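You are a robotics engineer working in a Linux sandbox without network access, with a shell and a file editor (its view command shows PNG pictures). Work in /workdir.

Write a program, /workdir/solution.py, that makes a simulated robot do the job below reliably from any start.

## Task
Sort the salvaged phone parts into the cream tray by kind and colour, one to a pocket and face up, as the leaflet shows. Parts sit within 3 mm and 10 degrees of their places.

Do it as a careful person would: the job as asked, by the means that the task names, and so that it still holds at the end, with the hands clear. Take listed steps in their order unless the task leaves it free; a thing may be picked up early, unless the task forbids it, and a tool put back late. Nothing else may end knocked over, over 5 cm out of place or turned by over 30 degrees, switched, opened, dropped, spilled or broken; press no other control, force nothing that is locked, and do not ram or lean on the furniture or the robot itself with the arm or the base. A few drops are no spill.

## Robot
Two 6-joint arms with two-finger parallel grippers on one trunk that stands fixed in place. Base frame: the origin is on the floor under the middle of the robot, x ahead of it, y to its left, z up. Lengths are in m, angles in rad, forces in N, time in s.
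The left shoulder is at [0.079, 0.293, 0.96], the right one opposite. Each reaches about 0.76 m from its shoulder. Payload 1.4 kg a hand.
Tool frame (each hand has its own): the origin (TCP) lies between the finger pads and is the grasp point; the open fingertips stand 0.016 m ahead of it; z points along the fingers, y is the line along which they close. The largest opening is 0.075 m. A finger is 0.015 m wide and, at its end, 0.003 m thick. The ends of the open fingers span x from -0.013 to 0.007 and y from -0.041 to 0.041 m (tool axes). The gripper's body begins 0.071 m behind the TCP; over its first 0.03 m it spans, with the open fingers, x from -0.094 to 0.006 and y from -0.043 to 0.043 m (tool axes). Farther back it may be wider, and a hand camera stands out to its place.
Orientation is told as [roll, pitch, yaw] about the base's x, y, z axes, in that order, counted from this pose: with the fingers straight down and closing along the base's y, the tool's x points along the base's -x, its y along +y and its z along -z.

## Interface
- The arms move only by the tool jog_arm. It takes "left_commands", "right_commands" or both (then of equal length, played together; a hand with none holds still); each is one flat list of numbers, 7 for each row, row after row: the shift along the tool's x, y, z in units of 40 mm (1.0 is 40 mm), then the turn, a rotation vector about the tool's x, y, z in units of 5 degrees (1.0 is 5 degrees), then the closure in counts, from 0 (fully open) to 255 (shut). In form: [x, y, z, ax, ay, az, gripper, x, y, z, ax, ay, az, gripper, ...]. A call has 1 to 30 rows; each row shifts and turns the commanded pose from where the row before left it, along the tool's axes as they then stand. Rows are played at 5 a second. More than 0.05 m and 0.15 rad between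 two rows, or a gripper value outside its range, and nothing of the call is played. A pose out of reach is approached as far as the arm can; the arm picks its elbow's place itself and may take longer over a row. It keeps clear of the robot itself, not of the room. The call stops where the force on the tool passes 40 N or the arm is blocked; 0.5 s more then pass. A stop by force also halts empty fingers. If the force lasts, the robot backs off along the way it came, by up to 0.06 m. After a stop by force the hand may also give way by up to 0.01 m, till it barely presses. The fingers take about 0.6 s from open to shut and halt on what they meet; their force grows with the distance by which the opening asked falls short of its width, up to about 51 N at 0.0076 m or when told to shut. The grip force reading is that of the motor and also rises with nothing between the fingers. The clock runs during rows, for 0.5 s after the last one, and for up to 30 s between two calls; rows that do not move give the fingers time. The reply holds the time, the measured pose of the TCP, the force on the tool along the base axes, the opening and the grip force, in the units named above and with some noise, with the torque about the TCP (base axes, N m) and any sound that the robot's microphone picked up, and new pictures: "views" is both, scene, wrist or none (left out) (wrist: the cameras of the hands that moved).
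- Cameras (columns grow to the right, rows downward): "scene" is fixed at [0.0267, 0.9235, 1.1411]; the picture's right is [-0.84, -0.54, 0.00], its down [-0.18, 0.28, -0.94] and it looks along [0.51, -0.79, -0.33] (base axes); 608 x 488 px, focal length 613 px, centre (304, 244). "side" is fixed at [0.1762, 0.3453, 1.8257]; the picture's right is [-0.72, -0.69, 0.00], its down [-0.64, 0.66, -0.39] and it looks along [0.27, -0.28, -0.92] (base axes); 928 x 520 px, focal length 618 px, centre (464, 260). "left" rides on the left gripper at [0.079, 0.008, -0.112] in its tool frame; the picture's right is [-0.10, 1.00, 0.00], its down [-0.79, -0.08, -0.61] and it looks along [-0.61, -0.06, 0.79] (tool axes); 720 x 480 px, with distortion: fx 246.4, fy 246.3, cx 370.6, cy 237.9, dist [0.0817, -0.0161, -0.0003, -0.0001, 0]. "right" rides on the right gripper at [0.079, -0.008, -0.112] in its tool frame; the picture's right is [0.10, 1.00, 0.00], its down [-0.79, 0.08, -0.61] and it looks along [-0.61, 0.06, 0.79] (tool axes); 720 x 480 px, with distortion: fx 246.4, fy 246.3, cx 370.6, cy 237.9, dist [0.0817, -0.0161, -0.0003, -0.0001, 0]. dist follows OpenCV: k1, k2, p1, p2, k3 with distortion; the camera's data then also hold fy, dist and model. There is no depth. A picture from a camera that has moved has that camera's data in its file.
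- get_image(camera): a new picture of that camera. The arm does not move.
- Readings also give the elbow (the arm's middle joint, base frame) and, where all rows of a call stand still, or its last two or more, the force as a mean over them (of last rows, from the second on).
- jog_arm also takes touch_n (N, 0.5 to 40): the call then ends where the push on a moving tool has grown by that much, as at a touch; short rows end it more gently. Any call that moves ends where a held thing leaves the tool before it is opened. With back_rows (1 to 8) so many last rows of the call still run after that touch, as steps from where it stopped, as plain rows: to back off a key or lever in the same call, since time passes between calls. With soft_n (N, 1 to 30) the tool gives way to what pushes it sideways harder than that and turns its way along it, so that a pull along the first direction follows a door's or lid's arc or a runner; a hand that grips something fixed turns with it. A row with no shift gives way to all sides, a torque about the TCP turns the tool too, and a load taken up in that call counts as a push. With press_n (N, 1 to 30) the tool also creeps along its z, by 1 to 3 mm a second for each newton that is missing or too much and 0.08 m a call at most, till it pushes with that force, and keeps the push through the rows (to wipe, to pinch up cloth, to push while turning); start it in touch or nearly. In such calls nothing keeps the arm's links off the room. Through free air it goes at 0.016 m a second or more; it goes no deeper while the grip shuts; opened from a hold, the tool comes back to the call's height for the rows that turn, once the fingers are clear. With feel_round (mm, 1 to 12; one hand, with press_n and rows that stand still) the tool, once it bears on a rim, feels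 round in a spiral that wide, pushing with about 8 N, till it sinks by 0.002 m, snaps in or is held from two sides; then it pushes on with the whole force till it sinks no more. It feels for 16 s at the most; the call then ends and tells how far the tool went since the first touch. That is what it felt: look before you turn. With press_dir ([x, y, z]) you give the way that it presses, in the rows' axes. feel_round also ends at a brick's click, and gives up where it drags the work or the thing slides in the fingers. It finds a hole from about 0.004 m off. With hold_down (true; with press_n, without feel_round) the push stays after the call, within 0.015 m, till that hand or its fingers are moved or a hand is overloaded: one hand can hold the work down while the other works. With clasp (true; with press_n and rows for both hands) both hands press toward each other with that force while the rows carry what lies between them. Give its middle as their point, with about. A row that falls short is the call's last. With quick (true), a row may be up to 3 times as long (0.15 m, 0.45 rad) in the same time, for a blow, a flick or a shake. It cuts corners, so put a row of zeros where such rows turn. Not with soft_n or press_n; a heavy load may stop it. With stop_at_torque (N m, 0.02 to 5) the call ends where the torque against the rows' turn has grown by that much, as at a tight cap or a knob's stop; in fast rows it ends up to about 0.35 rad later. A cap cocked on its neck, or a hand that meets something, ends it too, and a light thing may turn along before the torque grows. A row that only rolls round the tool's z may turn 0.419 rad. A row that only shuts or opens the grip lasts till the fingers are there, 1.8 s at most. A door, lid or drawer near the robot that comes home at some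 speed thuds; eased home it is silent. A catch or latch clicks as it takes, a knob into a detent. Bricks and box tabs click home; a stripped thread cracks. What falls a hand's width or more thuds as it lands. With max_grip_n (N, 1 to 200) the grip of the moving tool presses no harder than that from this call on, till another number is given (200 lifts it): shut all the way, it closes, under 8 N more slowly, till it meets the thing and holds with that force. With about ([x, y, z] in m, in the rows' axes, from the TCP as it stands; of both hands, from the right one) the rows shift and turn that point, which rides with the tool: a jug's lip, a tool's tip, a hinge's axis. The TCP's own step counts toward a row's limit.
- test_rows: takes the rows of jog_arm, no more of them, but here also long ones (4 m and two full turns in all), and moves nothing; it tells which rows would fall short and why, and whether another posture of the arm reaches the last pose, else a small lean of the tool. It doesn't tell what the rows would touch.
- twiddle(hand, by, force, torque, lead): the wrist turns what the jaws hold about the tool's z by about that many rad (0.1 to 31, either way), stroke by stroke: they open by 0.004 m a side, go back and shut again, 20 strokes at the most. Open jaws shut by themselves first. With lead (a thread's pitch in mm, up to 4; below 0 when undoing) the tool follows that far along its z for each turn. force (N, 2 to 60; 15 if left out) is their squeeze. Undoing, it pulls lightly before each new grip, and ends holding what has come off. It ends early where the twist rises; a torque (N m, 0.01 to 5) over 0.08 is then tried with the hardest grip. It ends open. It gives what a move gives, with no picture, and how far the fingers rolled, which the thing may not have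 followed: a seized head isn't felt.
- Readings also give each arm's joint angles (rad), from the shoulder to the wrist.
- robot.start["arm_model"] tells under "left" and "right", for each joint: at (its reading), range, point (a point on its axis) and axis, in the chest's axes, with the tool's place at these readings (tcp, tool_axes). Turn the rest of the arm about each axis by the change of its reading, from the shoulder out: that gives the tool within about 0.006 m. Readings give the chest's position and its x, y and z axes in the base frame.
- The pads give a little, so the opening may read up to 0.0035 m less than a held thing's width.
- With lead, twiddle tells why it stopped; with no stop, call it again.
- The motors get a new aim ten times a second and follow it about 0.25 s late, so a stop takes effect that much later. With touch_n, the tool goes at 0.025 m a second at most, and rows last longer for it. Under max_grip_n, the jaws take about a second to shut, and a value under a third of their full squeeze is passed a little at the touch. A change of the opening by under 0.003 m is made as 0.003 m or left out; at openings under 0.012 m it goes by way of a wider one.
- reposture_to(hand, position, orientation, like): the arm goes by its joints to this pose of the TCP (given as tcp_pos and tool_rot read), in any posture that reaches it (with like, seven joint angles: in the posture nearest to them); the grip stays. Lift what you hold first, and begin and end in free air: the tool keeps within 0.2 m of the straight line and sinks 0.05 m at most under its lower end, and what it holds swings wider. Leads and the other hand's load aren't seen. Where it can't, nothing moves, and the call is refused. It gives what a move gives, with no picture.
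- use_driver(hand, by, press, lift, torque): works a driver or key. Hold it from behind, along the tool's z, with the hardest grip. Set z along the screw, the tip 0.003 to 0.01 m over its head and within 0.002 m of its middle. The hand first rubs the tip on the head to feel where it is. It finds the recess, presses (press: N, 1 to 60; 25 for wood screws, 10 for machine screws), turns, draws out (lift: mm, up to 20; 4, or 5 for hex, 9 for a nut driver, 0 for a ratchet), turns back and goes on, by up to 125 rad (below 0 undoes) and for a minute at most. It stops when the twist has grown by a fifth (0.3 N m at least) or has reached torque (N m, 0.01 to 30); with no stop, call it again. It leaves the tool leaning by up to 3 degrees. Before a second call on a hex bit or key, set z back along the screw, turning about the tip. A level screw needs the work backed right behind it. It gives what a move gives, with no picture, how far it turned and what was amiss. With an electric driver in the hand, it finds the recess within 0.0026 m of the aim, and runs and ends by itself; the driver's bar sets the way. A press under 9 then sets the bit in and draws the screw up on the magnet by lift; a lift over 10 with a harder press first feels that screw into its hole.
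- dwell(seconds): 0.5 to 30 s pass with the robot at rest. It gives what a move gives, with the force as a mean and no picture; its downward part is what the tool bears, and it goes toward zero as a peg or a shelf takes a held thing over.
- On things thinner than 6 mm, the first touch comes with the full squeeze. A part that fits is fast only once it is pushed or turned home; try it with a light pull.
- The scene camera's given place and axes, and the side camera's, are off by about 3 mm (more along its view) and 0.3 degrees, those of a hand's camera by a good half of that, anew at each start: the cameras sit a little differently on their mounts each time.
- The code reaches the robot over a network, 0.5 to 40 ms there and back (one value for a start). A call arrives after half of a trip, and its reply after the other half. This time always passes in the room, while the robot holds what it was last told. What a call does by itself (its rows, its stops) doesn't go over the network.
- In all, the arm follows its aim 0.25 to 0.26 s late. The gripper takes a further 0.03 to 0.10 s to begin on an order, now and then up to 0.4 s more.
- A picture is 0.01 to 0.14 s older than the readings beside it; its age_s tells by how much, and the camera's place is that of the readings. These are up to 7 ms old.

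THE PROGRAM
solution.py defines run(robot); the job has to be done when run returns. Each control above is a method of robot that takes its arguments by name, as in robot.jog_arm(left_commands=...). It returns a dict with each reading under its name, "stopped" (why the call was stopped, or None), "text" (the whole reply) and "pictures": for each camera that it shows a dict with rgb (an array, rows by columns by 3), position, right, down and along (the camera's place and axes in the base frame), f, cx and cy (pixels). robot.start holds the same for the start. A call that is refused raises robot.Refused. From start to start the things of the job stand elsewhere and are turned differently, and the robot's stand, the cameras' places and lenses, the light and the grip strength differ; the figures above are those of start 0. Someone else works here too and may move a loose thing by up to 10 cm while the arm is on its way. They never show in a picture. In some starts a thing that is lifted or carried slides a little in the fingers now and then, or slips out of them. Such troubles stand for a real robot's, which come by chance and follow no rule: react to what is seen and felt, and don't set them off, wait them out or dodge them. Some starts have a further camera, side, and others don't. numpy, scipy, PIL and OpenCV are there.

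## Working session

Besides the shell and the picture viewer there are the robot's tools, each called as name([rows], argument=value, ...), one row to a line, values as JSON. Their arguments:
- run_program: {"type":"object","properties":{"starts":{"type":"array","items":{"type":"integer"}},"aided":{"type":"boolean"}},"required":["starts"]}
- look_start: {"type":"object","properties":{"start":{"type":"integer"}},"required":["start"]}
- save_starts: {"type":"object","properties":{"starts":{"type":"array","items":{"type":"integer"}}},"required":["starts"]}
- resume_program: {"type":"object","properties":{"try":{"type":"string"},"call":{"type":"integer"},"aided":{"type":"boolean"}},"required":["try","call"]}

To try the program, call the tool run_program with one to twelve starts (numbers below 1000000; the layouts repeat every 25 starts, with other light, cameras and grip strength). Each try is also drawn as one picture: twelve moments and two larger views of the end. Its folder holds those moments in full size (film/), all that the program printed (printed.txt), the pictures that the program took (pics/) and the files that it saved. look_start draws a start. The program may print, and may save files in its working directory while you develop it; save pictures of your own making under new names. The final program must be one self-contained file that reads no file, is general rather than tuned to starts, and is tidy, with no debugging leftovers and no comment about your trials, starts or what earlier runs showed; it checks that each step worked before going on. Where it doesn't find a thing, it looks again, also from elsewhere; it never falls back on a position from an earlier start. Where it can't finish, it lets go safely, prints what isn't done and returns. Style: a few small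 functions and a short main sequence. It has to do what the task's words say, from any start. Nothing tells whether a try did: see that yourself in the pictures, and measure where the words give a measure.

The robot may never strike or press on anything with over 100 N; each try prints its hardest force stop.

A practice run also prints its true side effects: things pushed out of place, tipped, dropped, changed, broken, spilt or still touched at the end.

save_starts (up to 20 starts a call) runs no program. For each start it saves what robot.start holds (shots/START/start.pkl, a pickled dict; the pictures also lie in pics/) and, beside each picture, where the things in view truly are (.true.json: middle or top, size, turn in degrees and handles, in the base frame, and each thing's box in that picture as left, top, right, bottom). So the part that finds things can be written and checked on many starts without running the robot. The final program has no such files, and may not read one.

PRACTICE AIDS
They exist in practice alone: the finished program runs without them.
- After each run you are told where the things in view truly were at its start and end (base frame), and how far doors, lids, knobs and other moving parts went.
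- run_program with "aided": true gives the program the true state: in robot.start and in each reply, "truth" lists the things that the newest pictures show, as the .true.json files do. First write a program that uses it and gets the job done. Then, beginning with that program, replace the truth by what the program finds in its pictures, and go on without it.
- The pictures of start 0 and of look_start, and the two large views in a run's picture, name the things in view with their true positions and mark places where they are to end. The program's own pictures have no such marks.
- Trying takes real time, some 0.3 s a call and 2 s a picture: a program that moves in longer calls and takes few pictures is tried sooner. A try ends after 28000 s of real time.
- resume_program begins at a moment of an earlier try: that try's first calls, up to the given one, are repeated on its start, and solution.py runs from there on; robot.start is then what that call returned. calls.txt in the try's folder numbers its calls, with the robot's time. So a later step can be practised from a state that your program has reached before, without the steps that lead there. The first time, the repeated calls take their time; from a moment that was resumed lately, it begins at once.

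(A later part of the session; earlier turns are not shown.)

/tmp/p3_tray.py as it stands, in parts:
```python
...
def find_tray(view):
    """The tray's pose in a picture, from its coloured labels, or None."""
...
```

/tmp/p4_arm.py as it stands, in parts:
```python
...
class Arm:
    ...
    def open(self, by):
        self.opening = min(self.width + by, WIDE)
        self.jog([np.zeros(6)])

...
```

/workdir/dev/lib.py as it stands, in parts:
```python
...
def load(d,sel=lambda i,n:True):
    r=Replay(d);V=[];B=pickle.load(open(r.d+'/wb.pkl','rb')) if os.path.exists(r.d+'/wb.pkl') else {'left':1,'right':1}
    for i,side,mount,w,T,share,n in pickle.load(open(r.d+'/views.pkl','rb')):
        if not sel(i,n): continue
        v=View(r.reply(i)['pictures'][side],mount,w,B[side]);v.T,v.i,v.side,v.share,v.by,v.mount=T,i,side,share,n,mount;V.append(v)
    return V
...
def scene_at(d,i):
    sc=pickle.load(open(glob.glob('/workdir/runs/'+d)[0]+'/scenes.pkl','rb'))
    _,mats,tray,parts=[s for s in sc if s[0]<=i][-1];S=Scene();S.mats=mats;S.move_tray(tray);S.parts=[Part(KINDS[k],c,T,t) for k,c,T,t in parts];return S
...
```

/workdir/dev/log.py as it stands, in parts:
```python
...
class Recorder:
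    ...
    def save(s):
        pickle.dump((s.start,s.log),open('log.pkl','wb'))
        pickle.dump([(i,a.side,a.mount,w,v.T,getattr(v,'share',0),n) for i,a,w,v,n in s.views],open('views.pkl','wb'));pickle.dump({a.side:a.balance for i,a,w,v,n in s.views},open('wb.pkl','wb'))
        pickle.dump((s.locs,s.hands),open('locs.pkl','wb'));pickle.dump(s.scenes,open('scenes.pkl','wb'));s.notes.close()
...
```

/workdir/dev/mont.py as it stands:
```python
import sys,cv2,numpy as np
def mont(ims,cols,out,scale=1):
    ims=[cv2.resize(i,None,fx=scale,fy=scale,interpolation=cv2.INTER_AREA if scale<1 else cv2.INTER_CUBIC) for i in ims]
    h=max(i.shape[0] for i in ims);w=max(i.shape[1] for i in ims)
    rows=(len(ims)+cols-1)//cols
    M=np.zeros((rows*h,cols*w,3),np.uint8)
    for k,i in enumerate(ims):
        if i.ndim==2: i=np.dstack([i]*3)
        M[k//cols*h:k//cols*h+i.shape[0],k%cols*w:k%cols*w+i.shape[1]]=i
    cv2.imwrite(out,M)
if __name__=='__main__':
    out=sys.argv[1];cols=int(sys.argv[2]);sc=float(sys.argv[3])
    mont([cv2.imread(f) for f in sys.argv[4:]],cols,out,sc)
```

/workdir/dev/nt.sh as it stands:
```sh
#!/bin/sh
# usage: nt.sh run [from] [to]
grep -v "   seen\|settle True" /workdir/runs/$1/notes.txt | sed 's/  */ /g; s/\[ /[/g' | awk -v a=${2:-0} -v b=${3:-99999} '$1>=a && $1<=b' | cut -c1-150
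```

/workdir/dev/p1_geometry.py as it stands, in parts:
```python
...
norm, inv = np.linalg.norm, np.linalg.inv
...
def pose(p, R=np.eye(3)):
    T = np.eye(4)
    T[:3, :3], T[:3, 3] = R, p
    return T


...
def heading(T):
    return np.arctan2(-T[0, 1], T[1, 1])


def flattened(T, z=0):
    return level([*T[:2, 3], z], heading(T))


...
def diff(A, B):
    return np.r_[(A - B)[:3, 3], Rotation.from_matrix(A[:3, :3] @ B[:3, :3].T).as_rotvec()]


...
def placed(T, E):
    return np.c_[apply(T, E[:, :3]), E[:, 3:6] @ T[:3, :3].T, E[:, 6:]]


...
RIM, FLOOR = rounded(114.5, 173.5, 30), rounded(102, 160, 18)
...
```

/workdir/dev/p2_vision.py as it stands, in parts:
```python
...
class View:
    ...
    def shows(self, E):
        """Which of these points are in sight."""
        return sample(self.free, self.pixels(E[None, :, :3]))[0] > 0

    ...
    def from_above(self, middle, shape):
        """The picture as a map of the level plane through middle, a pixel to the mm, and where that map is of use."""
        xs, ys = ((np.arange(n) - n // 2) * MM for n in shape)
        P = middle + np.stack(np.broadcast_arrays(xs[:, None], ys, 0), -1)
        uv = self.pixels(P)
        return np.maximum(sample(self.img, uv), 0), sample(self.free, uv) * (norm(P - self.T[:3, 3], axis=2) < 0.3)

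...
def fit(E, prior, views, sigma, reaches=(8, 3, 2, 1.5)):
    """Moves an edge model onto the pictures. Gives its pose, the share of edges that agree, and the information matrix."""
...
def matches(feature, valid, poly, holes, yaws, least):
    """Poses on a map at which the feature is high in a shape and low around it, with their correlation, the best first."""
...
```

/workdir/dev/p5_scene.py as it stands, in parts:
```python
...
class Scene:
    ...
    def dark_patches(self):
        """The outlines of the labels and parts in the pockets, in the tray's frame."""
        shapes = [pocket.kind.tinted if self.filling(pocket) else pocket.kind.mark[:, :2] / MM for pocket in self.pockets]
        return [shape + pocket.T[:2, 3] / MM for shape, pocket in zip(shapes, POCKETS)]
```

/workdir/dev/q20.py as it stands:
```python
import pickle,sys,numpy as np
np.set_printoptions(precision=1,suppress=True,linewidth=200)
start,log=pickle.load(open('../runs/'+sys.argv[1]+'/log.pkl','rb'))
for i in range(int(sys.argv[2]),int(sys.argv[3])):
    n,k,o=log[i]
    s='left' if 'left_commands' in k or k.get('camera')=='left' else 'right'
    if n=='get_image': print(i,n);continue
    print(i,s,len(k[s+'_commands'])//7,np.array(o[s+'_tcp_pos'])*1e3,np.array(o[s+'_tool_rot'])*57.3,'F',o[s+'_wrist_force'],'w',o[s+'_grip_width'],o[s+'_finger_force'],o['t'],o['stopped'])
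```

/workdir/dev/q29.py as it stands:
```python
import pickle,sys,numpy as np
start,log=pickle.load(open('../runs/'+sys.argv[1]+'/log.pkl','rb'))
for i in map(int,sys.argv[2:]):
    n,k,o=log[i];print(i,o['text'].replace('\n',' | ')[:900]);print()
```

```bash
cd /workdir/dev; python q20.py 040_start104 120 160; ls /workdir/runs/040_start104/pics | head -100 | tr '\n' ' '
```

```text
120 right 1 [ 712.  -219.9  743.9] [ -4.8 -46.7  42.5] F [-9.2, 0.0, 1.5] w 0.0133 7.7 208.7 None
121 right 9 [ 715.5 -220.8  824.3] [ -5.6 -47.2  43.1] F [-7.9, -0.3, -1.3] w 0.0133 7.8 211.0 None
122 right 2 [ 710.  -220.9  811.4] [ -4.3 -46.2  42.1] F [9.6, 0.8, -1.9] w 0.0133 8.2 212.0 None
123 right 30 [323.4  49.1 824. ] [ -3.9 -50.2  92.4] F [5.0, 3.8, -1.9] w 0.0133 7.7 218.5 None
124 right 1 [323.1  48.8 823.5] [ -4.  -50.2  92.5] F [2.8, 1.5, -2.2] w 0.0133 7.6 219.2 None
125 get_image
126 right 8 [318.8  48.8 754.1] [ -2.5 -49.1  92.6] F [-2.4, -3.5, 3.3] w 0.0133 7.0 222.8 None
127 right 2 [324.1  52.5 754.5] [ -3.4 -50.4  92.3] F [-0.3, -0.1, 4.1] w 0.0133 7.5 223.8 None
128 right 2 [323.7  53.5 754.7] [ -3.8 -50.2  92.7] F [0.4, 0.3, 0.6] w 0.0133 7.8 224.7 None
129 right 2 [323.8  53.1 754.3] [ -3.7 -50.2  92.5] F [0.2, -1.0, 4.0] w 0.0133 7.8 225.6 None
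130 right 2 [323.7  53.7 754.7] [ -4.1 -50.   92.8] F [0.5, -0.2, 0.9] w 0.0133 7.4 226.6 None
131 right 2 [323.9  53.3 754.2] [ -3.9 -50.   92.6] F [-2.8, -2.6, 4.3] w 0.0133 7.3 227.5 None
132 right 2 [324.1  53.7 754.7] [ -4.1 -49.8  92.8] F [1.0, 1.2, 0.2] w 0.0133 7.7 228.4 None
133 right 2 [325.1  53.2 754.4] [ -3.6 -50.1  92. ] F [-2.3, -1.8, 5.0] w 0.0133 7.6 229.3 None
134 right 2 [325.2  54.1 755. ] [ -4.1 -49.8  92.8] F [-0.1, -0.8, 2.0] w 0.0133 7.6 230.3 None
135 right 2 [324.5  54.1 754.3] [ -4.  -49.8  92.7] F [-0.4, -1.1, 4.4] w 0.0133 7.8 231.2 None
136 right 2 [324.8  54.2 754.8] [ -4.1 -49.7  92.8] F [0.5, -0.4, 1.1] w 0.0133 7.3 232.1 None
137 right 2 [325.3  53.2 754.2] [ -3.7 -49.7  92.4] F [-2.6, -2.6, 3.4] w 0.0133 7.1 233.1 None
138 right 2 [326.6  55.4 753.6] [ -4.7 -50.1  93.2] F [-1.6, -1.9, 7.2] w 0.0133 7.1 234.0 None
139 right 2 [326.4  56.3 753.5] [ -4.5 -50.2  93. ] F [-1.6, -2.3, 6.9] w 0.0133 7.3 234.9 None
140 right 2 [326.4  56.5 753.5] [ -4.5 -50.1  93. ] F [-1.8, -2.4, 6.8] w 0.0133 8.1 235.9 None
141 right 2 [326.1  56.8 753.6] [ -4.5 -50.1  93.1] F [-2.5, -3.2, 7.8] w 0.0133 8.1 236.8 None
142 right 2 [326.4  57.3 753.5] [ -4.6 -50.   93.3] F [-1.8, -3.0, 6.5] w 0.0133 7.7 237.7 None
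143 right 2 [326.6  57.3 753.5] [ -4.5 -50.   93.2] F [-2.7, -3.0, 6.0] w 0.0133 7.7 238.7 None
144 right 2 [326.9  57.1 753.4] [ -4.6 -50.   93.3] F [-1.1, -2.8, 6.3] w 0.0133 7.7 239.6 None
145 right 2 [326.9  57.1 753.2] [ -4.6 -49.9  93.2] F [-3.0, -2.7, 8.1] w 0.0133 7.6 240.5 None
146 right 2 [326.9  57.3 753.3] [ -4.5 -49.9  93.3] F [-1.9, -1.6, 7.5] w 0.0133 8.1 241.4 None
147 right 2 [327.   57.2 753.2] [ -4.5 -49.8  93.4] F [-3.2, -2.3, 7.1] w 0.0133 7.8 242.4 None
148 right 2 [327.2  57.8 752.7] [ -4.3 -49.7  93.3] F [-3.1, -4.2, 9.9] w 0.0133 7.9 243.3 None
149 right 3 [327.7  58.9 753.7] [ -4.9 -49.   93.5] F [0.8, -1.9, 3.0] w 0.0133 8.1 244.4 None
150 right 2 [329.   57.6 753.4] [ -4.7 -48.9  93.5] F [-2.6, -2.5, 6.8] w 0.0133 7.5 245.4 None
151 right 2 [329.3  57.4 753.3] [ -4.  -49.   93.1] F [-4.2, -1.5, 6.4] w 0.0133 7.6 246.3 None
152 right 2 [329.4  56.9 753. ] [ -3.2 -49.   92.7] F [-3.1, -1.2, 6.4] w 0.0133 7.6 247.2 None
153 right 2 [328.4  58.4 753.4] [ -3.4 -48.3  93. ] F [-1.3, -1.1, 3.3] w 0.0133 8.1 248.2 None
154 right 2 [329.4  57.5 753.2] [ -2.8 -48.3  92.4] F [-3.8, -3.1, 6.6] w 0.0133 7.6 249.1 None
155 right 2 [330.2  57.2 752.6] [ -2.1 -48.4  92.2] F [-2.6, -1.5, 6.9] w 0.0133 7.5 250.1 None
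156 right 2 [328.7  58.5 753.4] [ -2.7 -48.6  92.8] F [2.0, 0.7, 4.2] w 0.0133 7.5 251.0 None
157 right 2 [328.3  58.7 753.4] [ -3.1 -48.7  93.1] F [2.2, 0.9, 2.6] w 0.0133 7.1 251.9 None
158 right 2 [328.4  58.3 752.7] [ -2.6 -48.4  92.6] F [-2.4, -2.5, 6.9] w 0.0133 8.1 252.8 None
159 right 2 [328.2  58.6 753.4] [ -3.3 -48.7  93.2] F [1.7, 1.7, 3.0] w 0.0133 7.5 253.8 None
000_left.json 000_left.png 000_right.json 000_right.png 000_scene.json 000_scene.png 000_side.json 000_side.png 004_left.json 004_left.png 006_left.json 006_left.png 009_left.json 009_left.png 011_left.json 011_left.png 013_left.json 013_left.png 016_left.json 016_left.png 018_left.json 018_left.png 020_left.json 020_left.png 023_left.json 023_left.png 025_left.json 025_left.png 027_left.json 027_left.png 030_left.json 030_left.png 036_right.json 036_right.png 039_right.json 039_right.png 041_right.json 041_right.png 043_right.json 043_right.png 046_right.json 046_right.png 048_right.json 048_right.png 050_right.json 050_right.png 053_right.json 053_right.png 055_right.json 055_right.png 058_right.json 058_right.png 060_right.json 060_right.png 062_right.json 062_right.png 066_left.json 066_left.png 068_left.json 068_left.png 077_left.json 077_left.png 079_left.json 079_left.png 082_left.json 082_left.png 085_left.json 085_left.png 088_left.json 088_left.png 090_left.json 090_left.png 096_left.json 096_left.png 099_left.json 099_left.png 102_left.json 102_left.png 105_left.json 105_left.png 108_left.json 108_left.png 110_left.json 110_left.png 118_left.json 118_left.png 120_left.json 120_left.png 123_left.json 123_left.png 126_left.json 126_left.png 130_right.json 130_right.png 147_right.json 147_right.png 284_left.json 284_left.png 286_left.json 286_left.png 
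```

```bash
cd /workdir/dev; ls /workdir/runs/040_start104/; ./nt.sh 040_start104 0 92 | grep -v "obs\|locate" | head -40; cat /workdir/runs/040_start104/printed.txt | head -20; sed -n 120,150p /workdir/runs/040_start104/calls.txt | cut -c1-120; python - <<'E'
from PIL import Image
import glob
fs=sorted(glob.glob('/workdir/runs/040_start104/pics/*.png'))
print([f.split('/')[-1] for f in fs][40:70])
E
```

```text
calls.txt
film
film.png
locs.pkl
log.pkl
notes.txt
pics
printed.txt
scenes.pkl
solution.py
views.pkl
wb.pkl
3 SURVEY left
25 mats {'left': array([4. , 310.1, 31.7])}
29 SURVEY right
51 mats {'left': array([4. , 310.1, 31.7]), 'right': array([-47., -317., 0.])}
51 PLAN module [-152.7 47. -6.9 6.6 -5. 302.9] 0.91 ('left', 8, 3, 0, 0) to [-17.4 135.5 0. ] s 1.8
60 shut 13.3 tip [-157.5 54.9 -6.4]
63 in hand [-1.9 0.1 -1.1 -0.4 9. 1.6] 0.5 wide [-1.2 -3.8 -102.3] 0.59 view 62
68 RELEASE module [0.3 0.2 7.6 -65.5 -76.1 1541.3] tip z 6.5
71 LIES module [1.1 0.1 0.1 -5.2 -2.9 1576.4] seated
71 PLAN module [31.1 310.9 -3.7 -8.6 -0.8 1624. ] 0.69 ('left', 16, 3, 0, 0) to [-17.4 97.3 0. ] s 1.1
77 shut 13.3 tip [29.1 311.1 -2.2]
80 in hand [1.6 0.2 0.6 -2.8 -27. 5.8] 0.59 wide [1.2 0.4 -117. ] 0.65 view 79
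86 RELEASE module [-0.2 -0.2 3.6 -38.3 -35.7 1584.4] tip z 6.2
89 LIES module [-0.5 -0.9 0.6 -3.8 -2.2 1564.9] seated
89 PLAN module [-221.2 374.7 -6.8 -0.8 4.9 323.3] 0.94 ('left', 0, 1, 0, 0) to [-68.5 135.5 0. ] s 0.7
Trouble with a module: the hand did not settle.
Trouble with a module: the fingers missed it.
120 207.2 s jog_arm
121 208.7 s jog_arm
122 211.0 s jog_arm
123 212.0 s jog_arm
124 218.5 s jog_arm
125 219.2 s jog_arm
126 219.2 s get_image
127 222.8 s jog_arm
128 223.8 s jog_arm
129 224.7 s jog_arm
130 225.6 s jog_arm
131 226.6 s jog_arm
132 227.5 s jog_arm
133 228.4 s jog_arm
134 229.3 s jog_arm
135 230.3 s jog_arm
136 231.2 s jog_arm
137 232.1 s jog_arm
138 233.1 s jog_arm
139 234.0 s jog_arm
140 234.9 s jog_arm
141 235.9 s jog_arm
142 236.8 s jog_arm
143 237.7 s jog_arm
144 238.7 s jog_arm
145 239.6 s jog_arm
146 240.5 s jog_arm
147 241.4 s jog_arm
148 242.4 s jog_arm
149 243.3 s jog_arm
150 244.4 s jog_arm
['108_left.png', '110_left.png', '118_left.png', '120_left.png', '123_left.png', '126_left.png', '130_right.png', '147_right.png', '284_left.png', '286_left.png', '288_left.png', '295_left.png', '297_left.png', '302_left.png', '306_left.png', '309_left.png', '312_left.png', '318_left.png', '320_left.png', '327_left.png', '330_left.png', '336_left.png', '339_left.png', '343_left.png', '346_left.png', '356_left.png', '358_left.png', '360_left.png', '363_left.png', '374_left.png']
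```

```bash
cd /workdir/dev; cat lib.py | head -80; python - <<'E'
from PIL import Image
d='/workdir/runs/040_start104/'
ims=[Image.open(d+'pics/'+f) for f in ('126_left.png','130_right.png','147_right.png','284_left.png')]
M=Image.new('RGB',(1440,960))
for i,im in enumerate(ims): M.paste(im,((i%2)*720,(i//2)*480))
M.save('m1.png')
E
```

```text
import pickle,glob,time,sys,os
from mont import mont
from replay import Replay
exec(''.join(open(f).read() for f in sorted(glob.glob('/workdir/dev/p[0-9]_*.py'))))
np.set_printoptions(precision=1,suppress=True,linewidth=200)
def load(d,sel=lambda i,n:True):
    r=Replay(d);V=[];B=pickle.load(open(r.d+'/wb.pkl','rb')) if os.path.exists(r.d+'/wb.pkl') else {'left':1,'right':1}
    for i,side,mount,w,T,share,n in pickle.load(open(r.d+'/views.pkl','rb')):
        if not sel(i,n): continue
        v=View(r.reply(i)['pictures'][side],mount,w,B[side]);v.T,v.i,v.side,v.share,v.by,v.mount=T,i,side,share,n,mount;V.append(v)
    return V
def u8(im): return np.ascontiguousarray(np.clip(im[...,::-1],0,255).astype(np.uint8))
def stitch(V,z=.004,shape=(521,1021)):
    best=None
    for v in V:
        im,ok=v.from_above(np.array([0,0,z]),shape)
        xs,ys=((np.arange(n)-n//2)*MM for n in shape);D=v.T[:3,3]-np.stack(np.broadcast_arrays(xs[:,None],ys,z),-1)
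        w=ok*D[...,2]/norm(D,axis=2)**3
        if best is None: best,out=w,im*ok[...,None]
        m=w>best;out[m]=im[m];best=np.maximum(best,w)
    return u8(out[::-1,::-1])
def draw(im,v,E,T,c=(0,255,0),s=1):
    P=E[:,:3].copy();facing=((apply(inv(T),v.T[:3,3])-P)*np.cross(E[:,3:6],[0,0,1])).sum(1)>0;P[:,2]-=facing*E[:,6]
    for p in v.pixels(apply(T,P)): cv2.circle(im,tuple(((p+.5)*s-.5).round().astype(int)),0 if s<3 else 1,c,-1)
def crop(v,p,half=45,s=4,models=()):
    im=u8(cv2.resize(v.lens['rgb'],None,fx=s,fy=s,interpolation=cv2.INTER_CUBIC))
    for E,T,c in models: draw(im,v,E,T,c,s)
    c=v.pixels(np.asarray(p));return cv2.getRectSubPix(im,(2*half*s,)*2,(float(round(c[0]*s)),float(round(c[1]*s))))
KINDS={k.name:k for k in (BOARD,HOLDER,BEZEL,MODULE)};KINDS.update(module_back=MODULE,side=ON_ITS_SIDE,down=MODULE_BACK,board_back=BOARD_BACK,holder_back=HOLDER_BACK,bezel_back=BEZEL_BACK)
def kn(k): return next(n for n in KINDS if KINDS[n] is k)
def scene_at(d,i):
    sc=pickle.load(open(glob.glob('/workdir/runs/'+d)[0]+'/scenes.pkl','rb'))
    _,mats,tray,parts=[s for s in sc if s[0]<=i][-1];S=Scene();S.mats=mats;S.move_tray(tray);S.parts=[Part(KINDS[k],c,T,t) for k,c,T,t in parts];return S
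def tilt(T): return round(float(np.degrees(np.arccos(min(1,T[2,2])))),1)
```

View /workdir/dev/m1.png

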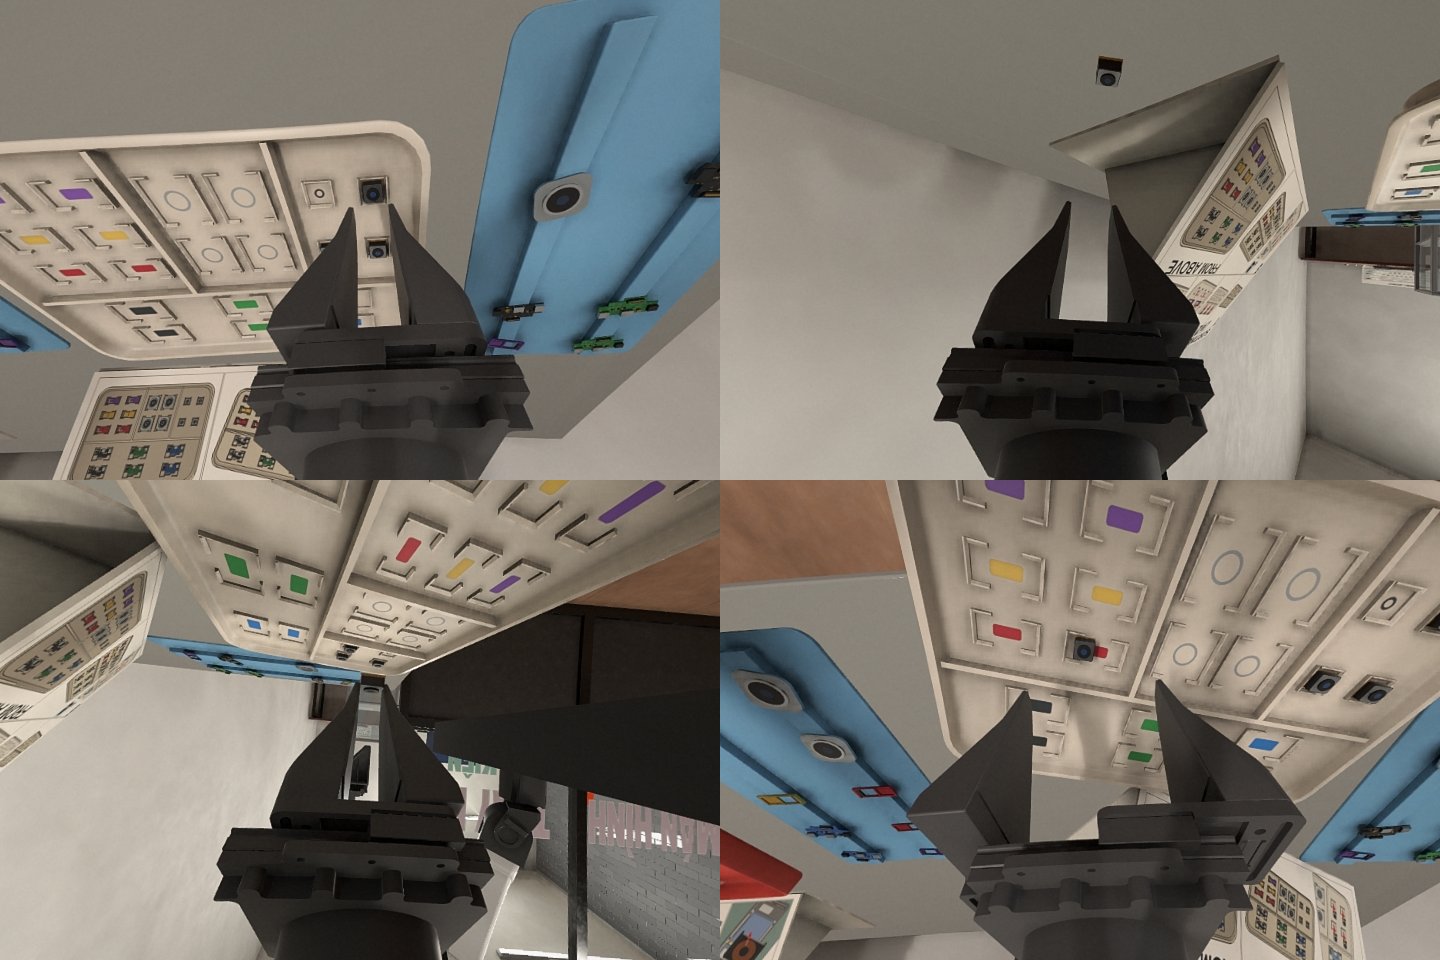

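```bash
cd /workdir/dev; python q20.py 040_start104 214 290; python q29.py 040_start104 222 243 | cut -c1-1500; cat > q41.py <<'E'
from lib import *
V=load('040_start104',lambda i,n:i in (107,125,253,257))
for v in V:
    T=find_tray(v);print(v.i,v.side,v.T[:3,3]*1e3,None if T is None else diff(T,np.eye(4))*1e3)
E
python q41.py
```

```text
214 right 2 [328.6  56.  751.1] [ -3.9 -47.4  92.6] F [-0.7, -0.7, 10.3] w 0.0135 7.6 305.0 None
215 right 2 [328.8  56.4 750.9] [ -4.  -47.5  92.7] F [-0.6, -0.5, 11.4] w 0.0135 7.8 306.0 None
216 right 2 [328.8  56.8 751.9] [ -3.9 -47.1  93. ] F [3.7, 3.2, 5.5] w 0.0135 8.2 306.9 None
217 right 2 [328.7  56.4 751. ] [ -3.4 -47.   92.4] F [-1.0, -1.7, 11.1] w 0.0135 7.7 307.8 None
218 right 1 [328.7  56.4 751. ] [ -3.4 -47.   92.4] F [-1.8, -1.6, 11.3] w 0.0135 8.3 308.6 None
219 right 9 [315.9  33.1 780.7] [  2.7 -38.9  86.8] F [-0.6, -1.0, -0.6] w 0.0135 8.1 311.3 None
220 right 2 [314.3  34.  781. ] [  2.7 -38.9  86.8] F [3.2, 1.5, -2.2] w 0.0135 7.9 312.2 None
221 right 2 [314.   32.5 780.5] [  2.6 -39.   86.8] F [2.8, 1.5, -2.2] w 0.0135 8.2 313.1 None
222 right 2 [314.3  32.3 780.7] [  2.6 -39.   87. ] F [0.9, 1.0, -2.7] w 0.0135 8.3 314.1 None
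223 right 8 [306.9  22.8 747.4] [  5.8 -35.9  84.7] F [-5.1, -5.5, 18.4] w 0.0137 8.7 316.2 None
224 right 2 [307.1  22.8 747.5] [  5.8 -35.9  84.6] F [-3.9, -3.8, 17.4] w 0.0137 9.3 317.1 None
225 right 2 [306.   23.7 747.4] [  6.  -35.9  84.6] F [-2.8, -5.3, 17.3] w 0.0137 9.1 318.1 None
226 right 2 [306.9  23.2 747.2] [  6.1 -35.9  84.5] F [-5.1, -4.8, 18.2] w 0.0137 8.9 319.0 None
227 right 2 [306.7  23.3 747.1] [  6.7 -36.3  84.1] F [-3.3, -4.8, 18.5] w 0.0137 9.4 319.9 None
228 right 2 [305.9  23.9 747.3] [  6.9 -36.1  84.1] F [-5.1, -5.9, 17.9] w 0.0137 8.6 320.9 None
229 right 2 [305.8  24.1 747.3] [  6.9 -36.1  84.1] F [-2.4, -4.2, 20.3] w 0.0137 8.9 321.8 None
230 right 2 [305.7  24.3 747.2] [  6.9 -36.   84.2] F [-2.9, -6.9, 20.1] w 0.0137 8.7 322.7 None
231 right 2 [305.6  24.3 747.1] [  6.9 -36.   84.2] F [-3.3, -7.0, 21.3] w 0.0137 8.9 323.6 None
232 right 2 [305.8  24.5 746.8] [  6.9 -36.   84.2] F [-2.4, -7.4, 22.6] w 0.0137 8.6 324.6 None
233 right 2 [305.8  24.7 747.1] [  6.6 -35.9  84.4] F [-1.8, -7.5, 21.2] w 0.0137 8.0 325.5 None
234 right 2 [306.   24.6 747. ] [  6.6 -36.   84.4] F [-2.2, -5.8, 21.5] w 0.0137 8.7 326.4 None
235 right 2 [305.9  24.5 746.9] [  6.7 -35.9  84.5] F [-2.5, -5.6, 20.5] w 0.0137 8.1 327.4 None
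236 right 2 [305.9  24.7 747. ] [  6.7 -35.9  84.5] F [-2.4, -6.8, 20.4] w 0.0137 9.3 328.3 None
237 right 2 [305.7  25.  747. ] [  6.6 -35.9  84.5] F [-1.6, -7.5, 21.0] w 0.0137 8.8 329.2 None
238 right 2 [306.   24.5 746.9] [  6.8 -36.   84.4] F [-3.6, -6.1, 21.1] w 0.0137 8.5 330.2 None
239 right 1 [304.7  26.  747.5] [  7.3 -36.4  84.3] F [-3.8, -4.4, 20.0] w 0.0202 0.2 330.9 None
240 right 7 [287.2   0.8 759.9] [ 10.7 -28.2  81.7] F [0.7, -0.3, -2.3] w 0.0205 0.1 332.8 None
241 right 2 [287.5   0.7 760.4] [ 10.6 -28.3  81.8] F [1.4, 0.2, -1.5] w 0.0205 0.1 333.8 None
242 right 2 [290.5   1.9 762.2] [ 10.2 -28.9  81.7] F [2.1, 0.8, -1.9] w 0.0205 0.0 334.7 None
243 right 2 [291.4   3.8 763.5] [  9.9 -29.2  81.9] F [0.7, 1.4, -1.4] w 0.0205 0.0 335.6 None
244 right 3 [277.5 -17.8 759.9] [ 12.2 -22.7  80.2] F [0.9, 0.9, -2.2] w 0.0205 0.1 336.8 None
245 right 2 [278.7 -15.8 760.7] [ 12.  -23.   80.4] F [-1.1, -2.5, 0.4] w 0.0205 0.0 337.7 None
246 right 2 [278.4 -16.3 760.1] [ 12.  -23.   80.4] F [1.1, 0.1, 0.1] w 0.0205 0.0 338.6 None
247 right 2 [280.1 -14.5 761.2] [ 11.7 -23.3  80.6] F [-1.6, -1.4, -0.8] w 0.0205 0.1 339.6 None
248 right 23 [ 296.2 -462.2  915.3] [-10.3   1.8  -0.9] F [-3.5, 3.1, -2.4] w 0.0205 0.0 344.7 None
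249 right 3 [ 293.1 -463.2  906.4] [-9.4  2.9 -1.2] F [1.2, 0.7, 2.0] w 0.0205 0.1 345.8 None
250 right 2 [ 292.  -464.3  903.9] [-9.1  3.1 -1.4] F [-0.1, 1.7, 2.4] w 0.0205 0.1 346.8 None
251 right 2 [ 291.4 -464.5  903.1] [-9.   3.1 -1.4] F [0.6, 0.9, 1.7] w 0.0205 0.1 347.7 None
252 left 26 [310.2  22.3 783. ] [-0.8  1.7 -1.8] F [-2.9, 1.8, 1.0] w 0.0747 0.1 353.4 None
253 get_image
254 left 10 [308.1  26.1 785.8] [ 0.1  1.7 37.9] F [1.1, -1.6, -2.1] w 0.0747 0.0 357.5 None
255 get_image
256 left 16 [310.   17.9 783.6] [ -0.9   1.4 -42.1] F [-1.8, 3.7, 1.0] w 0.0747 0.1 361.4 None
257 get_image
258 right 2 [ 289.8 -464.6  901.2] [-8.7  3.4 -1.6] F [-0.6, 0.7, 0.4] w 0.0205 0.0 371.2 None
259 right 2 [ 289.7 -464.8  901.2] [-8.5  3.4 -1.3] F [-0.8, 0.6, 1.0] w 0.0205 0.0 372.1 None
260 right 2 [ 290.3 -465.6  899.4] [-8.4  3.3 -1.4] F [-1.0, 1.6, 1.1] w 0.0205 0.1 373.1 None
261 right 2 [ 289.5 -465.3  898.8] [-8.3  3.5 -1.4] F [2.0, 0.1, 1.4] w 0.0205 0.1 374.0 None
262 left 15 [297.6  17.1 776.6] [  -0.6   -8.7 -105.5] F [4.7, -4.5, -2.7] w 0.0182 0.1 378.0 None
263 get_image
264 left 4 [299.   17.6 756.6] [  -1.    -8.5 -104.5] F [0.1, 0.7, 1.0] w 0.0182 0.1 380.3 None
265 get_image
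266 left 2 [299.1  18.2 746. ] [  -1.2   -8.2 -107.3] F [-0.5, -0.4, 2.7] w 0.0182 0.3 381.9 None
267 left 1 [299.   18.8 746. ] [  -1.4   -8.2 -107.4] F [-1.2, -0.6, 2.6] w 0.0133 13.8 383.0 None
268 left 5 [299.1  18.6 776.3] [  -1.4   -8.2 -107.5] F [-0.6, -0.9, -2.1] w 0.0131 12.9 384.6 None
269 left 22 [289.4 197.9 774.8] [ -0.5  -7.4 -19. ] F [0.9, -0.5, -1.1] w 0.0131 13.9 389.5 None
270 get_image
271 left 4 [286.  200.5 752. ] [ -0.4  -5.5 -19.6] F [-2.7, -0.6, 1.5] w 0.0131 13.1 391.0 None
272 left 2 [289.9 198.7 755.1] [ -0.5  -6.6 -19.5] F [0.1, 0.1, -1.5] w 0.0131 13.6 391.9 None
273 get_image
274 left 3 [289.6 198.8 747.6] [ -0.6  -6.3 -19.8] F [-0.2, -0.5, 2.1] w 0.0131 13.4 393.2 None
275 left 2 [289.7 198.7 749.3] [ -0.5  -6.4 -20.1] F [0.0, -0.9, -3.1] w 0.0131 13.7 394.1 None
276 get_image
277 left 1 [291.7 197.8 750.8] [ -0.6  -7.  -20.2] F [0.4, -0.5, -2.5] w 0.0202 0.1 395.2 None
278 left 4 [294.5 197.1 775.4] [ -0.6  -7.6 -20.1] F [0.7, 0.1, -3.5] w 0.0202 0.1 396.5 None
279 get_image
280 right 2 [ 289.9 -466.   897.8] [-8.   3.3 -1.1] F [-1.1, 1.9, -0.6] w 0.0205 0.0 398.9 None
281 right 2 [ 294.1 -467.8  900.2] [-8.2  2.7 -1.1] F [-2.3, 1.6, -0.5] w 0.0205 0.1 399.8 None
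282 right 2 [ 291.4 -467.8  898.1] [-7.9  2.9 -1.2] F [1.0, 0.5, 1.5] w 0.0205 0.1 400.8 None
283 right 2 [ 291.7 -465.9  897.2] [-7.6  3.  -0.9] F [0.4, -0.5, 0.5] w 0.0205 0.2 401.7 None
284 left 5 [289.  200.7 772.3] [ -1.1   1.6 -19.2] F [-2.7, -0.1, 1.2] w 0.0173 0.0 403.2 None
285 get_image
286 left 3 [288.6 200.1 755. ] [ -1.1   2.1 -20.1] F [-0.4, 0.9, 1.2] w 0.0173 0.1 404.7 None
287 get_image
288 left 2 [289.4 199.6 748. ] [ -1.1   2.1 -19.4] F [0.2, 0.2, 1.7] w 0.0173 0.1 406.1 None
289 left 2 [287.9 201.4 746.7] [ -1.    1.5 -18.6] F [1.8, -2.1, -2.0] w 0.0173 0.1 407.0 None
222 t: 314.1 | left_tcp_pos: [0.3016, 0.45, 0.8747] | left_tool_rot: [-0.014, 0.005, -0.031] | left_wrist_force: [0.8, 0.0, -1.7] | left_moment: [0.01, -0.07, 0.03] | left_grip_width: 0.0205 | left_finger_force: 0.1 | left_joint angles: [-0.485, 0.281, 0.0, 1.934, 0.939, 1.562, -0.517] | left_elbow: [0.1422, 0.343, 1.2142] | right_tcp_pos: [0.3143, 0.0323, 0.7807] | right_tool_rot: [0.045, -0.68, 1.518] | right_wrist_force: [0.9, 1.0, -2.7] | right_moment: [0.0, 0.0, -0.02] | right_grip_width: 0.0135 | right_finger_force: 8.3 | right_joint angles: [0.792, 0.548, 0.0, 2.077, 0.0, 1.103, -0.616] | right_elbow: [0.171, -0.1881, 1.1851] | right joints allow a turn about the tool's z of: [2.793, -1.396] | chest position: [0.0001, -0.0, 0.9601] | chest axes: [[1.0, 0.0, 0.0], [0.0, 1.0, 0.0], [0.0, 0.0, 1.0]]

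243 t: 335.6 | left_tcp_pos: [0.3017, 0.4501, 0.875] | left_tool_rot: [-0.014, 0.005, -0.031] | left_wrist_force: [1.2, -0.8, -1.1] | left_moment: [0.02, 0.01, 0.01] | left_grip_width: 0.0205 | left_finger_force: 0.0 | left_joint angles: [-0.485, 0.279, 0.0, 1.934, 0.939, 1.562, -0.517] | left_elbow: [0.1422, 0.343, 1.2142] | right_tcp_pos: [0.2914, 0.0038, 0.7635] | right_tool_rot: [0.173, -0.51, 1.43] | right_wrist_force: [0.7, 1.4, -1.4] | right_moment: [-0.01, 0.02, 0.02] | right_grip_width: 0.0205 | right_finger_force: 0.0 | right_joint angles: [0.794, 0.581, 0.0, 2.039, 0.204, 1.133, -0.609] | right_elbow: [0.176, -0.182, 1.1811] | right joints allow a turn about the tool's z of: [2.793, -1.396] | chest position: [0.0001, -0.0, 0.9601] | chest axes: [[1.0, 0.0, 0.0], [0.0, 1.0, 0.0], [0.0, 0.0, 1.0]]

107 left [-146.6  141.7  159.2] [ 0.  -0.   0.   0.1 -0.  -0.1]
125 right [-148.  -155.1  103.8] [-144.2   44.     5.    24.6   15.4 -280.8]
253 left [-247.1  -31.2  165.8] [-152.4   24.2    0.    -0.8    0.5 -301.3]
257 left [-224.7   11.8  166.5] [-152.4   24.2    0.    -0.1    0.6 -301.2]
```

```bash
cd /workdir/runs; ls | tail -40 | tr '\n' ' '; echo; for d in 03[2-7]_* 038* 039* 040*; do grep -H -A3 "settle False" $d/notes.txt | sed 's/  */ /g; s/\[ /[/g' | cut -c1-130 | head -24; done | head -120; echo; cat 03[2-7]_*/notes.txt | grep -c "settle True"; cat 03[2-7]_*/notes.txt | grep "go failed" | wc -l
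```

```text
031_start83 031_start84 032_start75 032_start82 033_start75 033_start83 034_start86 034_start88 034_start90 034_start91 034_start92 034_start94 035_start101 035_start87 035_start91 035_start93 035_start94 035_start96 035_start98 035_start99 036_start76 036_start91 036_start98 036_start99 037_start100 037_start102 037_start103 037_start104 037_start105 037_start106 037_start124 037_start126 038_start124 038_start126 039_start124 039_start149 040_start104 040_start124 040_start149 040_start174 
034_start86/notes.txt:606 settle False 16 [0.8 -2. 3.4 6.2 -9.1 -6.5]
034_start86/notes.txt-606 FAILED the hand did not settle
034_start86/notes.txt-606 EXAMINE [-162.6 -367.2 7.4]
034_start86/notes.txt-615 there bezel [-162.9 -371.5 3.7 -3.5 1.7 296.3] 0.61 False
--
034_start86/notes.txt:637 settle False 16 [0.9 -1.8 3.1 20.8 8.5 -3.9]
034_start86/notes.txt-637 FAILED the hand did not settle
034_start86/notes.txt-637 EXAMINE [-162.5 -368.4 7.6]
034_start86/notes.txt-645 there bezel [-162.5 -371. 3.8 -1.4 0.5 305.6] 0.65 False
--
034_start86/notes.txt:1017 settle False 16 [-1.6 0.2 -0.1 -7.6 16.6 7.1]
034_start86/notes.txt-1018 obs 0.5 [-0.1 0. 0.6]
034_start86/notes.txt-1018 RELEASE module [-0.5 0.1 3.8 4.2 18.3 1575.4] tip z 6.5
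034_start86/notes.txt-1021 obs 0.56 [-0.3 0.1 0.3]
034_start90/notes.txt:815 settle False 16 [-1.3 0.2 -0.7 10.4 14.3 16.3]
034_start90/notes.txt-816 obs 0.47 [-0.8 1.4 2.7]
034_start90/notes.txt-816 RELEASE module [-1. 0.1 2.5 9.5 22.7 17. ] tip z 5.0
034_start90/notes.txt-819 TRAY MOVED [-7.6 2.8 0. 0. 0. -14.5]
--
034_start90/notes.txt:868 settle False 16 [1.4 -1.4 3.3 -0.7 6.6 0.1]
034_start90/notes.txt:884 settle False 16 [1.7 -2. 3.3 -11.4 4.6 0. ]
034_start90/notes.txt:900 settle False 16 [1.6 -2.1 3.1 -16.5 1.4 -0.9]
034_start90/notes.txt:916 settle False 16 [2. -2.4 3.1 -16.6 4.3 -0.2]
034_start90/notes.txt:932 settle False 16 [2.5 -2.7 3.3 -21.5 2.5 0.6]
034_start90/notes.txt-932 FAILED the hand did not settle
034_start90/notes.txt-933 shut 13.2 tip [-152.7 -191.5 -0. ]
034_start90/notes.txt-937 go failed False [-3.3 5.6 -11.1 24.5 14.9 2.3]
--
034_start90/notes.txt:1029 settle False 16 [-1.3 1.1 -0.9 -42.6 9.5 26.6]
034_start90/notes.txt-1030 obs 0.47 [-3. -0.1 0.9]
034_start90/notes.txt-1044 settle True 14 [-1. 0.3 -0.8 -57. 0.9 30.4]
034_start90/notes.txt-1045 obs 0.47 [-3.2 -0.1 1.1]
034_start90/notes.txt:1061 settle False 16 [-1.2 1.3 -0.8 -82.9 -2.5 -0.7]
034_start90/notes.txt-1062 obs 0.47 [-2.9 -0.1 0.8]
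034_start90/notes.txt:1078 settle False 16 [-1. 1.4 -0.5 -84.9 -12.4 -7.6]
034_start90/notes.txt-1079 obs 0.48 [-3.4 -0.3 0.6]
034_start90/notes.txt:1095 settle False 16 [2.1 0.7 1.1 -75.5 -32.7 -2.9]
034_start90/notes.txt-1096 obs 0.53 [-3.7 -0.5 0.4]
035_start101/notes.txt:660 settle False 16 [-1.3 0.2 -0.4 -1.4 14.9 -22.2]
035_start101/notes.txt-661 obs 0.62 [-0.8 -1.6 0.6]
035_start101/notes.txt-661 RELEASE module [-1.1 -0.1 2.4 3. 11.5 1532.8] tip z 5.9
035_start101/notes.txt-664 obs 0.64 [-1.3 -1.3 0.2]
035_start87/notes.txt:78 settle False 16 [0.9 1.3 2.6 -2.1 -11.4 -2.3]
035_start87/notes.txt-81 obs 0.93 [6.7 -1. -4.6]
035_start87/notes.txt-81 locate board blue share 0.69 moved [5.5 1.3 0.3 -2.7] z -6.7 tilt 0.6 | loc 0.93 [6.7 -1. -4.6] view 80
035_start87/notes.txt-81 LIES blue board [6.4 2.6 0.3 2.2 11.1 -0.1] False
035_start94/notes.txt:211 settle False 16 [-0.1 1.8 4. 25.7 -19.4 -7.3]
035_start94/notes.txt:227 settle False 16 [0.2 0.4 2.2 6.3 -19.5 -2.3]
035_start94/notes.txt-230 obs None 
035_start94/notes.txt-230 locate board black share 0.17 moved [-1.4 6.4 0.1 19.7] z -6.9 tilt 0.3 | loc None view 229
035_start94/notes.txt-230 FAILED it is not where it was put
035_start98/notes.txt:1258 settle False 16 [-1.4 0.3 0.5 -0.5 1.8 18.5]
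035_start98/notes.txt-1258 FAILED the hand did not settle
035_start98/notes.txt-1258 EXAMINE [-64.9 137.8 1.7]
035_start98/notes.txt-1265 there module [-158. 166.6 -6.1 1. -7.9 17.8] 0.75 False
036_start76/notes.txt:779 settle False 16 [-3.3 -1.5 -1.7 72.5 -167.3 -16.3]
036_start76/notes.txt-779 FAILED the hand did not settle
036_start76/notes.txt-779 EXAMINE [-27.6 -102.7 2. ]
036_start76/notes.txt-786 there red holder [-24.9 -101.6 0.8 28.1 -14.7 -74.6] 0.69 False
036_start91/notes.txt:464 settle False 16 [2.5 -2. 0.5 37.6 98.8 20.6]
036_start91/notes.txt-464 FAILED the hand did not settle
036_start91/notes.txt-464 EXAMINE [-76.3 -4.5 3.3]
036_start91/notes.txt-472 there black board [-76.2 -4.8 3.4 -5.5 0.6 739.2] 0.61 False
036_start98/notes.txt:115 settle False 16 [0.1 1.2 2. -3.7 -12.1 -1.5]
036_start98/notes.txt-118 TRAY MOVED [-7. 2.3 0. 0. 0. -3. ]
036_start98/notes.txt-118 obs 0.87 [1.9 -1.6 -4.5]
036_start98/notes.txt-118 locate board blue share 0.81 moved [-0.1 0.8 0.8 14. ] z -6.2 tilt 0.9 | loc 0.87 [1.9 -1.6 -4.5] view 1
--
036_start98/notes.txt:690 settle False 1 [-0.8 2.5 3.1 0.6 7. 4. ]
036_start98/notes.txt:691 settle False 1 [-0.7 2.1 7.4 0.6 6.8 4. ]
036_start98/notes.txt:692 settle False 1 [-0.7 2.1 7.4 0.6 6.8 4. ]
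036_start98/notes.txt:693 settle False 1 [-0.8 2.1 7.3 0.6 6.9 4. ]
036_start98/notes.txt:694 settle False 1 [-0.8 2.1 7.3 0.6 6.9 4. ]
036_start98/notes.txt:695 settle False 1 [-0.9 2.2 7.3 0.6 6.9 3.9]
036_start98/notes.txt-695 FAILED the hand did not settle
036_start98/notes.txt-696 shut 14.2 tip [-172.3 27.1 3.1]
036_start98/notes.txt-701 settle True 2 [-0.1 -0.1 1.4 -11.2 -11.1 1. ]
--
036_start98/notes.txt:1079 settle False 5 [-5.7 2.3 1.2 -276.9 -128.9 -48.3]
036_start98/notes.txt-1079 FAILED the hand did not settle
036_start98/notes.txt-1079 EXAMINE [-96.8 153.6 5. ]
036_start98/notes.txt-1086 there module [-95.4 150.7 -0.4 2.5 -11.1 260.4] 0.67 False
--
036_start98/notes.txt:1319 settle False 16 [1. 0.2 0.8 -26.8 764.3 -170.7]
036_start98/notes.txt-1319 FAILED the hand did not settle
036_start98/notes.txt-1319 EXAMINE [-96.9 144.2 5.1]
036_start98/notes.txt-1325 there module [-103.8 142.7 9.8 0.2 6.4 -74.5] 0.55 False
037_start103/notes.txt:280 settle False 16 [0.8 0.9 1.5 -30.2 44.3 15. ]
037_start103/notes.txt-281 obs 0.71 [-0.2 0.2 -0.8]
037_start103/notes.txt:297 settle False 16 [1.2 1.4 -1.4 -44.6 63. 7. ]
037_start103/notes.txt-298 obs 0.68 [0.2 0.3 -0.6]
037_start103/notes.txt:314 settle False 16 [2.5 2.2 4.7 -62.8 84.1 8.1]
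037_start103/notes.txt-315 obs 0.71 [0.3 0.7 -1.1]
037_start103/notes.txt:331 settle False 16 [1.4 1.1 -1.3 -61.1 89. -30.7]
037_start103/notes.txt-332 obs 0.71 [0.4 0. -0.8]
037_start103/notes.txt:348 settle False 16 [4.2 3.6 6.8 -48.9 78.9 -25.1]
037_start103/notes.txt-349 obs 0.71 [0.9 0.7 -0.2]
037_start103/notes.txt-349 FAILED the hand did not settle
037_start103/notes.txt-350 shut 35.2 tip [-3.1 -60.8 13.4]
037_start104/notes.txt:208 settle False 16 [-2.3 1.2 -1.9 -7.9 -16.5 -1.7]
037_start104/notes.txt-209 obs 0.62 [0.1 1.1 -0.7]
037_start104/notes.txt-212 settle True 3 [-0.4 0.4 -1. -13.1 -30.4 -6.2]
037_start104/notes.txt-213 obs 0.64 [0.4 1. -0.7]
038_start124/notes.txt:535 settle False 1 [-10.7 37.7 -8. -347.4 163.4 -211.9]
038_start124/notes.txt-535 FAILED the hand did not settle
038_start124/notes.txt-535 EXAMINE [-90.8 -148.1 -5.4]
038_start124/notes.txt-542 there module [-89.5 -150.1 1.7 256.9 -24.5 -148.2] 0.63 False
039_start149/notes.txt:79 settle False 2 [-1.3 0.1 -1.7 -2.4 11.7 1.8]
039_start149/notes.txt-79 FAILED it slipped
039_start149/notes.txt-80 shut 0.0 tip [-155.8 -10.5 3.5]
039_start149/notes.txt-81 EXAMINE [-155.8 -10.5 0. ]
040_start104/notes.txt:154 settle False 16 [4.8 7.1 7.5 -24.3 1.3 17.6]
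040_start104/notes.txt:170 settle False 16 [5.2 6.9 7.2 -33.4 3.1 20.3]
040_start104/notes.txt:186 settle False 16 [4.7 6.9 6.2 -33.6 -8.5 13.4]
040_start104/notes.txt:202 settle False 16 [4.6 6.1 5.7 -26.8 -4.7 12.1]
040_start104/notes.txt:218 settle False 16 [4.5 5.3 5. -48. 0.4 10.6]
040_start104/notes.txt-218 FAILED the hand did not settle
040_start104/notes.txt-219 shut 13.5 tip [-150.2 -3.4 3.3]
040_start104/notes.txt-223 go failed False [-15.7 -25.8 -32.5 -139.8 76.4 -21.3]
040_start104/notes.txt:239 settle False 16 [-9.5 -8.7 2.4 -47.4 62.8 -0.5]

3683
47
```

```bash
cd /workdir/dev; cat > q42.py <<'E'
from lib import *
V=load('040_start104',lambda i,n:i in (125,))
view=V[0];S=scene_at('040_start104',125);tray=S.tray
true=flattened(find_tray(view));print(diff(true,np.eye(4))*1e3)
landmarks=S.landmarks()
img, valid = view.from_above(tray[:3, 3], (441, 561))
brightness = np.log(img.min(2) + 25)
feature = np.where(valid, np.minimum(brightness - cv2.medianBlur(np.uint8(brightness * 40), 61) / 40, 0), 0)
yaws = heading(tray) + np.radians(np.arange(-36, 37, 3))
for T,s in matches(feature, np.ones_like(valid), FLOOR, S.dark_patches(), yaws, 0.02)[:8]:
    T2, share, _ = fit(placed(inv(tray), landmarks), pose(tray[:3, 3]) @ T, [view], [0.003, 0.003, 0.001, 0.005, 0.005, 0.025], (12, 5, 3, 2, 1.5))
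    print(diff(T,np.eye(4))*1e3,round(float(s),3),diff(T2,np.eye(4))*1e3,round(share,2),view.shows(placed(T2 @ inv(tray), landmarks)).sum())
t=time.time();find_tray(view);print(time.time()-t)
E
python q42.py; cd ../runs; cat 03[2-7]_*/notes.txt | grep refind | awk '{print $3}' | sort | uniq -c; grep -H "TRAY MOVED" 03[2-7]_*/notes.txt | sed 's/  */ /g; s/\[ /[/g' | awk '{gsub(/[\[\]]/,""); if ($4*$4+$5*$5>400) print}' | awk -F: '!s[$1]++' | cut -c1-100
```

```text
[-144.2   44.     0.     0.     0.  -281. ]
[-202.   143.     0.     0.     0.  -261.8] 0.088 [-198.8  138.2   -1.8  -14.2   -3.5 -267.8] 0.21 362
[ -70.   174.     0.     0.     0.  -314.2] 0.08 [ -71.1  177.5    2.     6.8    4.6 -297.7] 0.19 362
[ -76.  -165.     0.     0.     0.  -314.2] 0.077 [ -75.2 -164.     0.2    0.9    0.5 -327.7] 0.06 61
[ -23.   214.     0.     0.     0.  -314.2] 0.075 [ -17.3  220.2    1.8   -6.1    5.8 -336.2] 0.17 362
[ -56.   225.     0.     0.     0.  -314.2] 0.075 [ -57.   222.9   -0.1   -2.3   -4.2 -309.2] 0.16 362
[-186.   199.     0.     0.     0.  -261.8] 0.074 [-182.8  193.3   -1.7    3.5   -4.4 -253.5] 0.21 362
[ -79.   233.     0.     0.     0.  -314.2] 0.072 [ -77.3  228.7   -0.9    2.1   -3.5 -371.4] 0.21 362
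[-39. 189.   0.   0.   0. 576.] 0.071 [-41.7 189.2   0.6   4.5   2.3 548.7] 0.17 362
0.3187687397003174
    205 False
      9 True
037_start104/notes.txt:659 TRAY MOVED -118.8 32.3 0. 0. 0. -336. 
```

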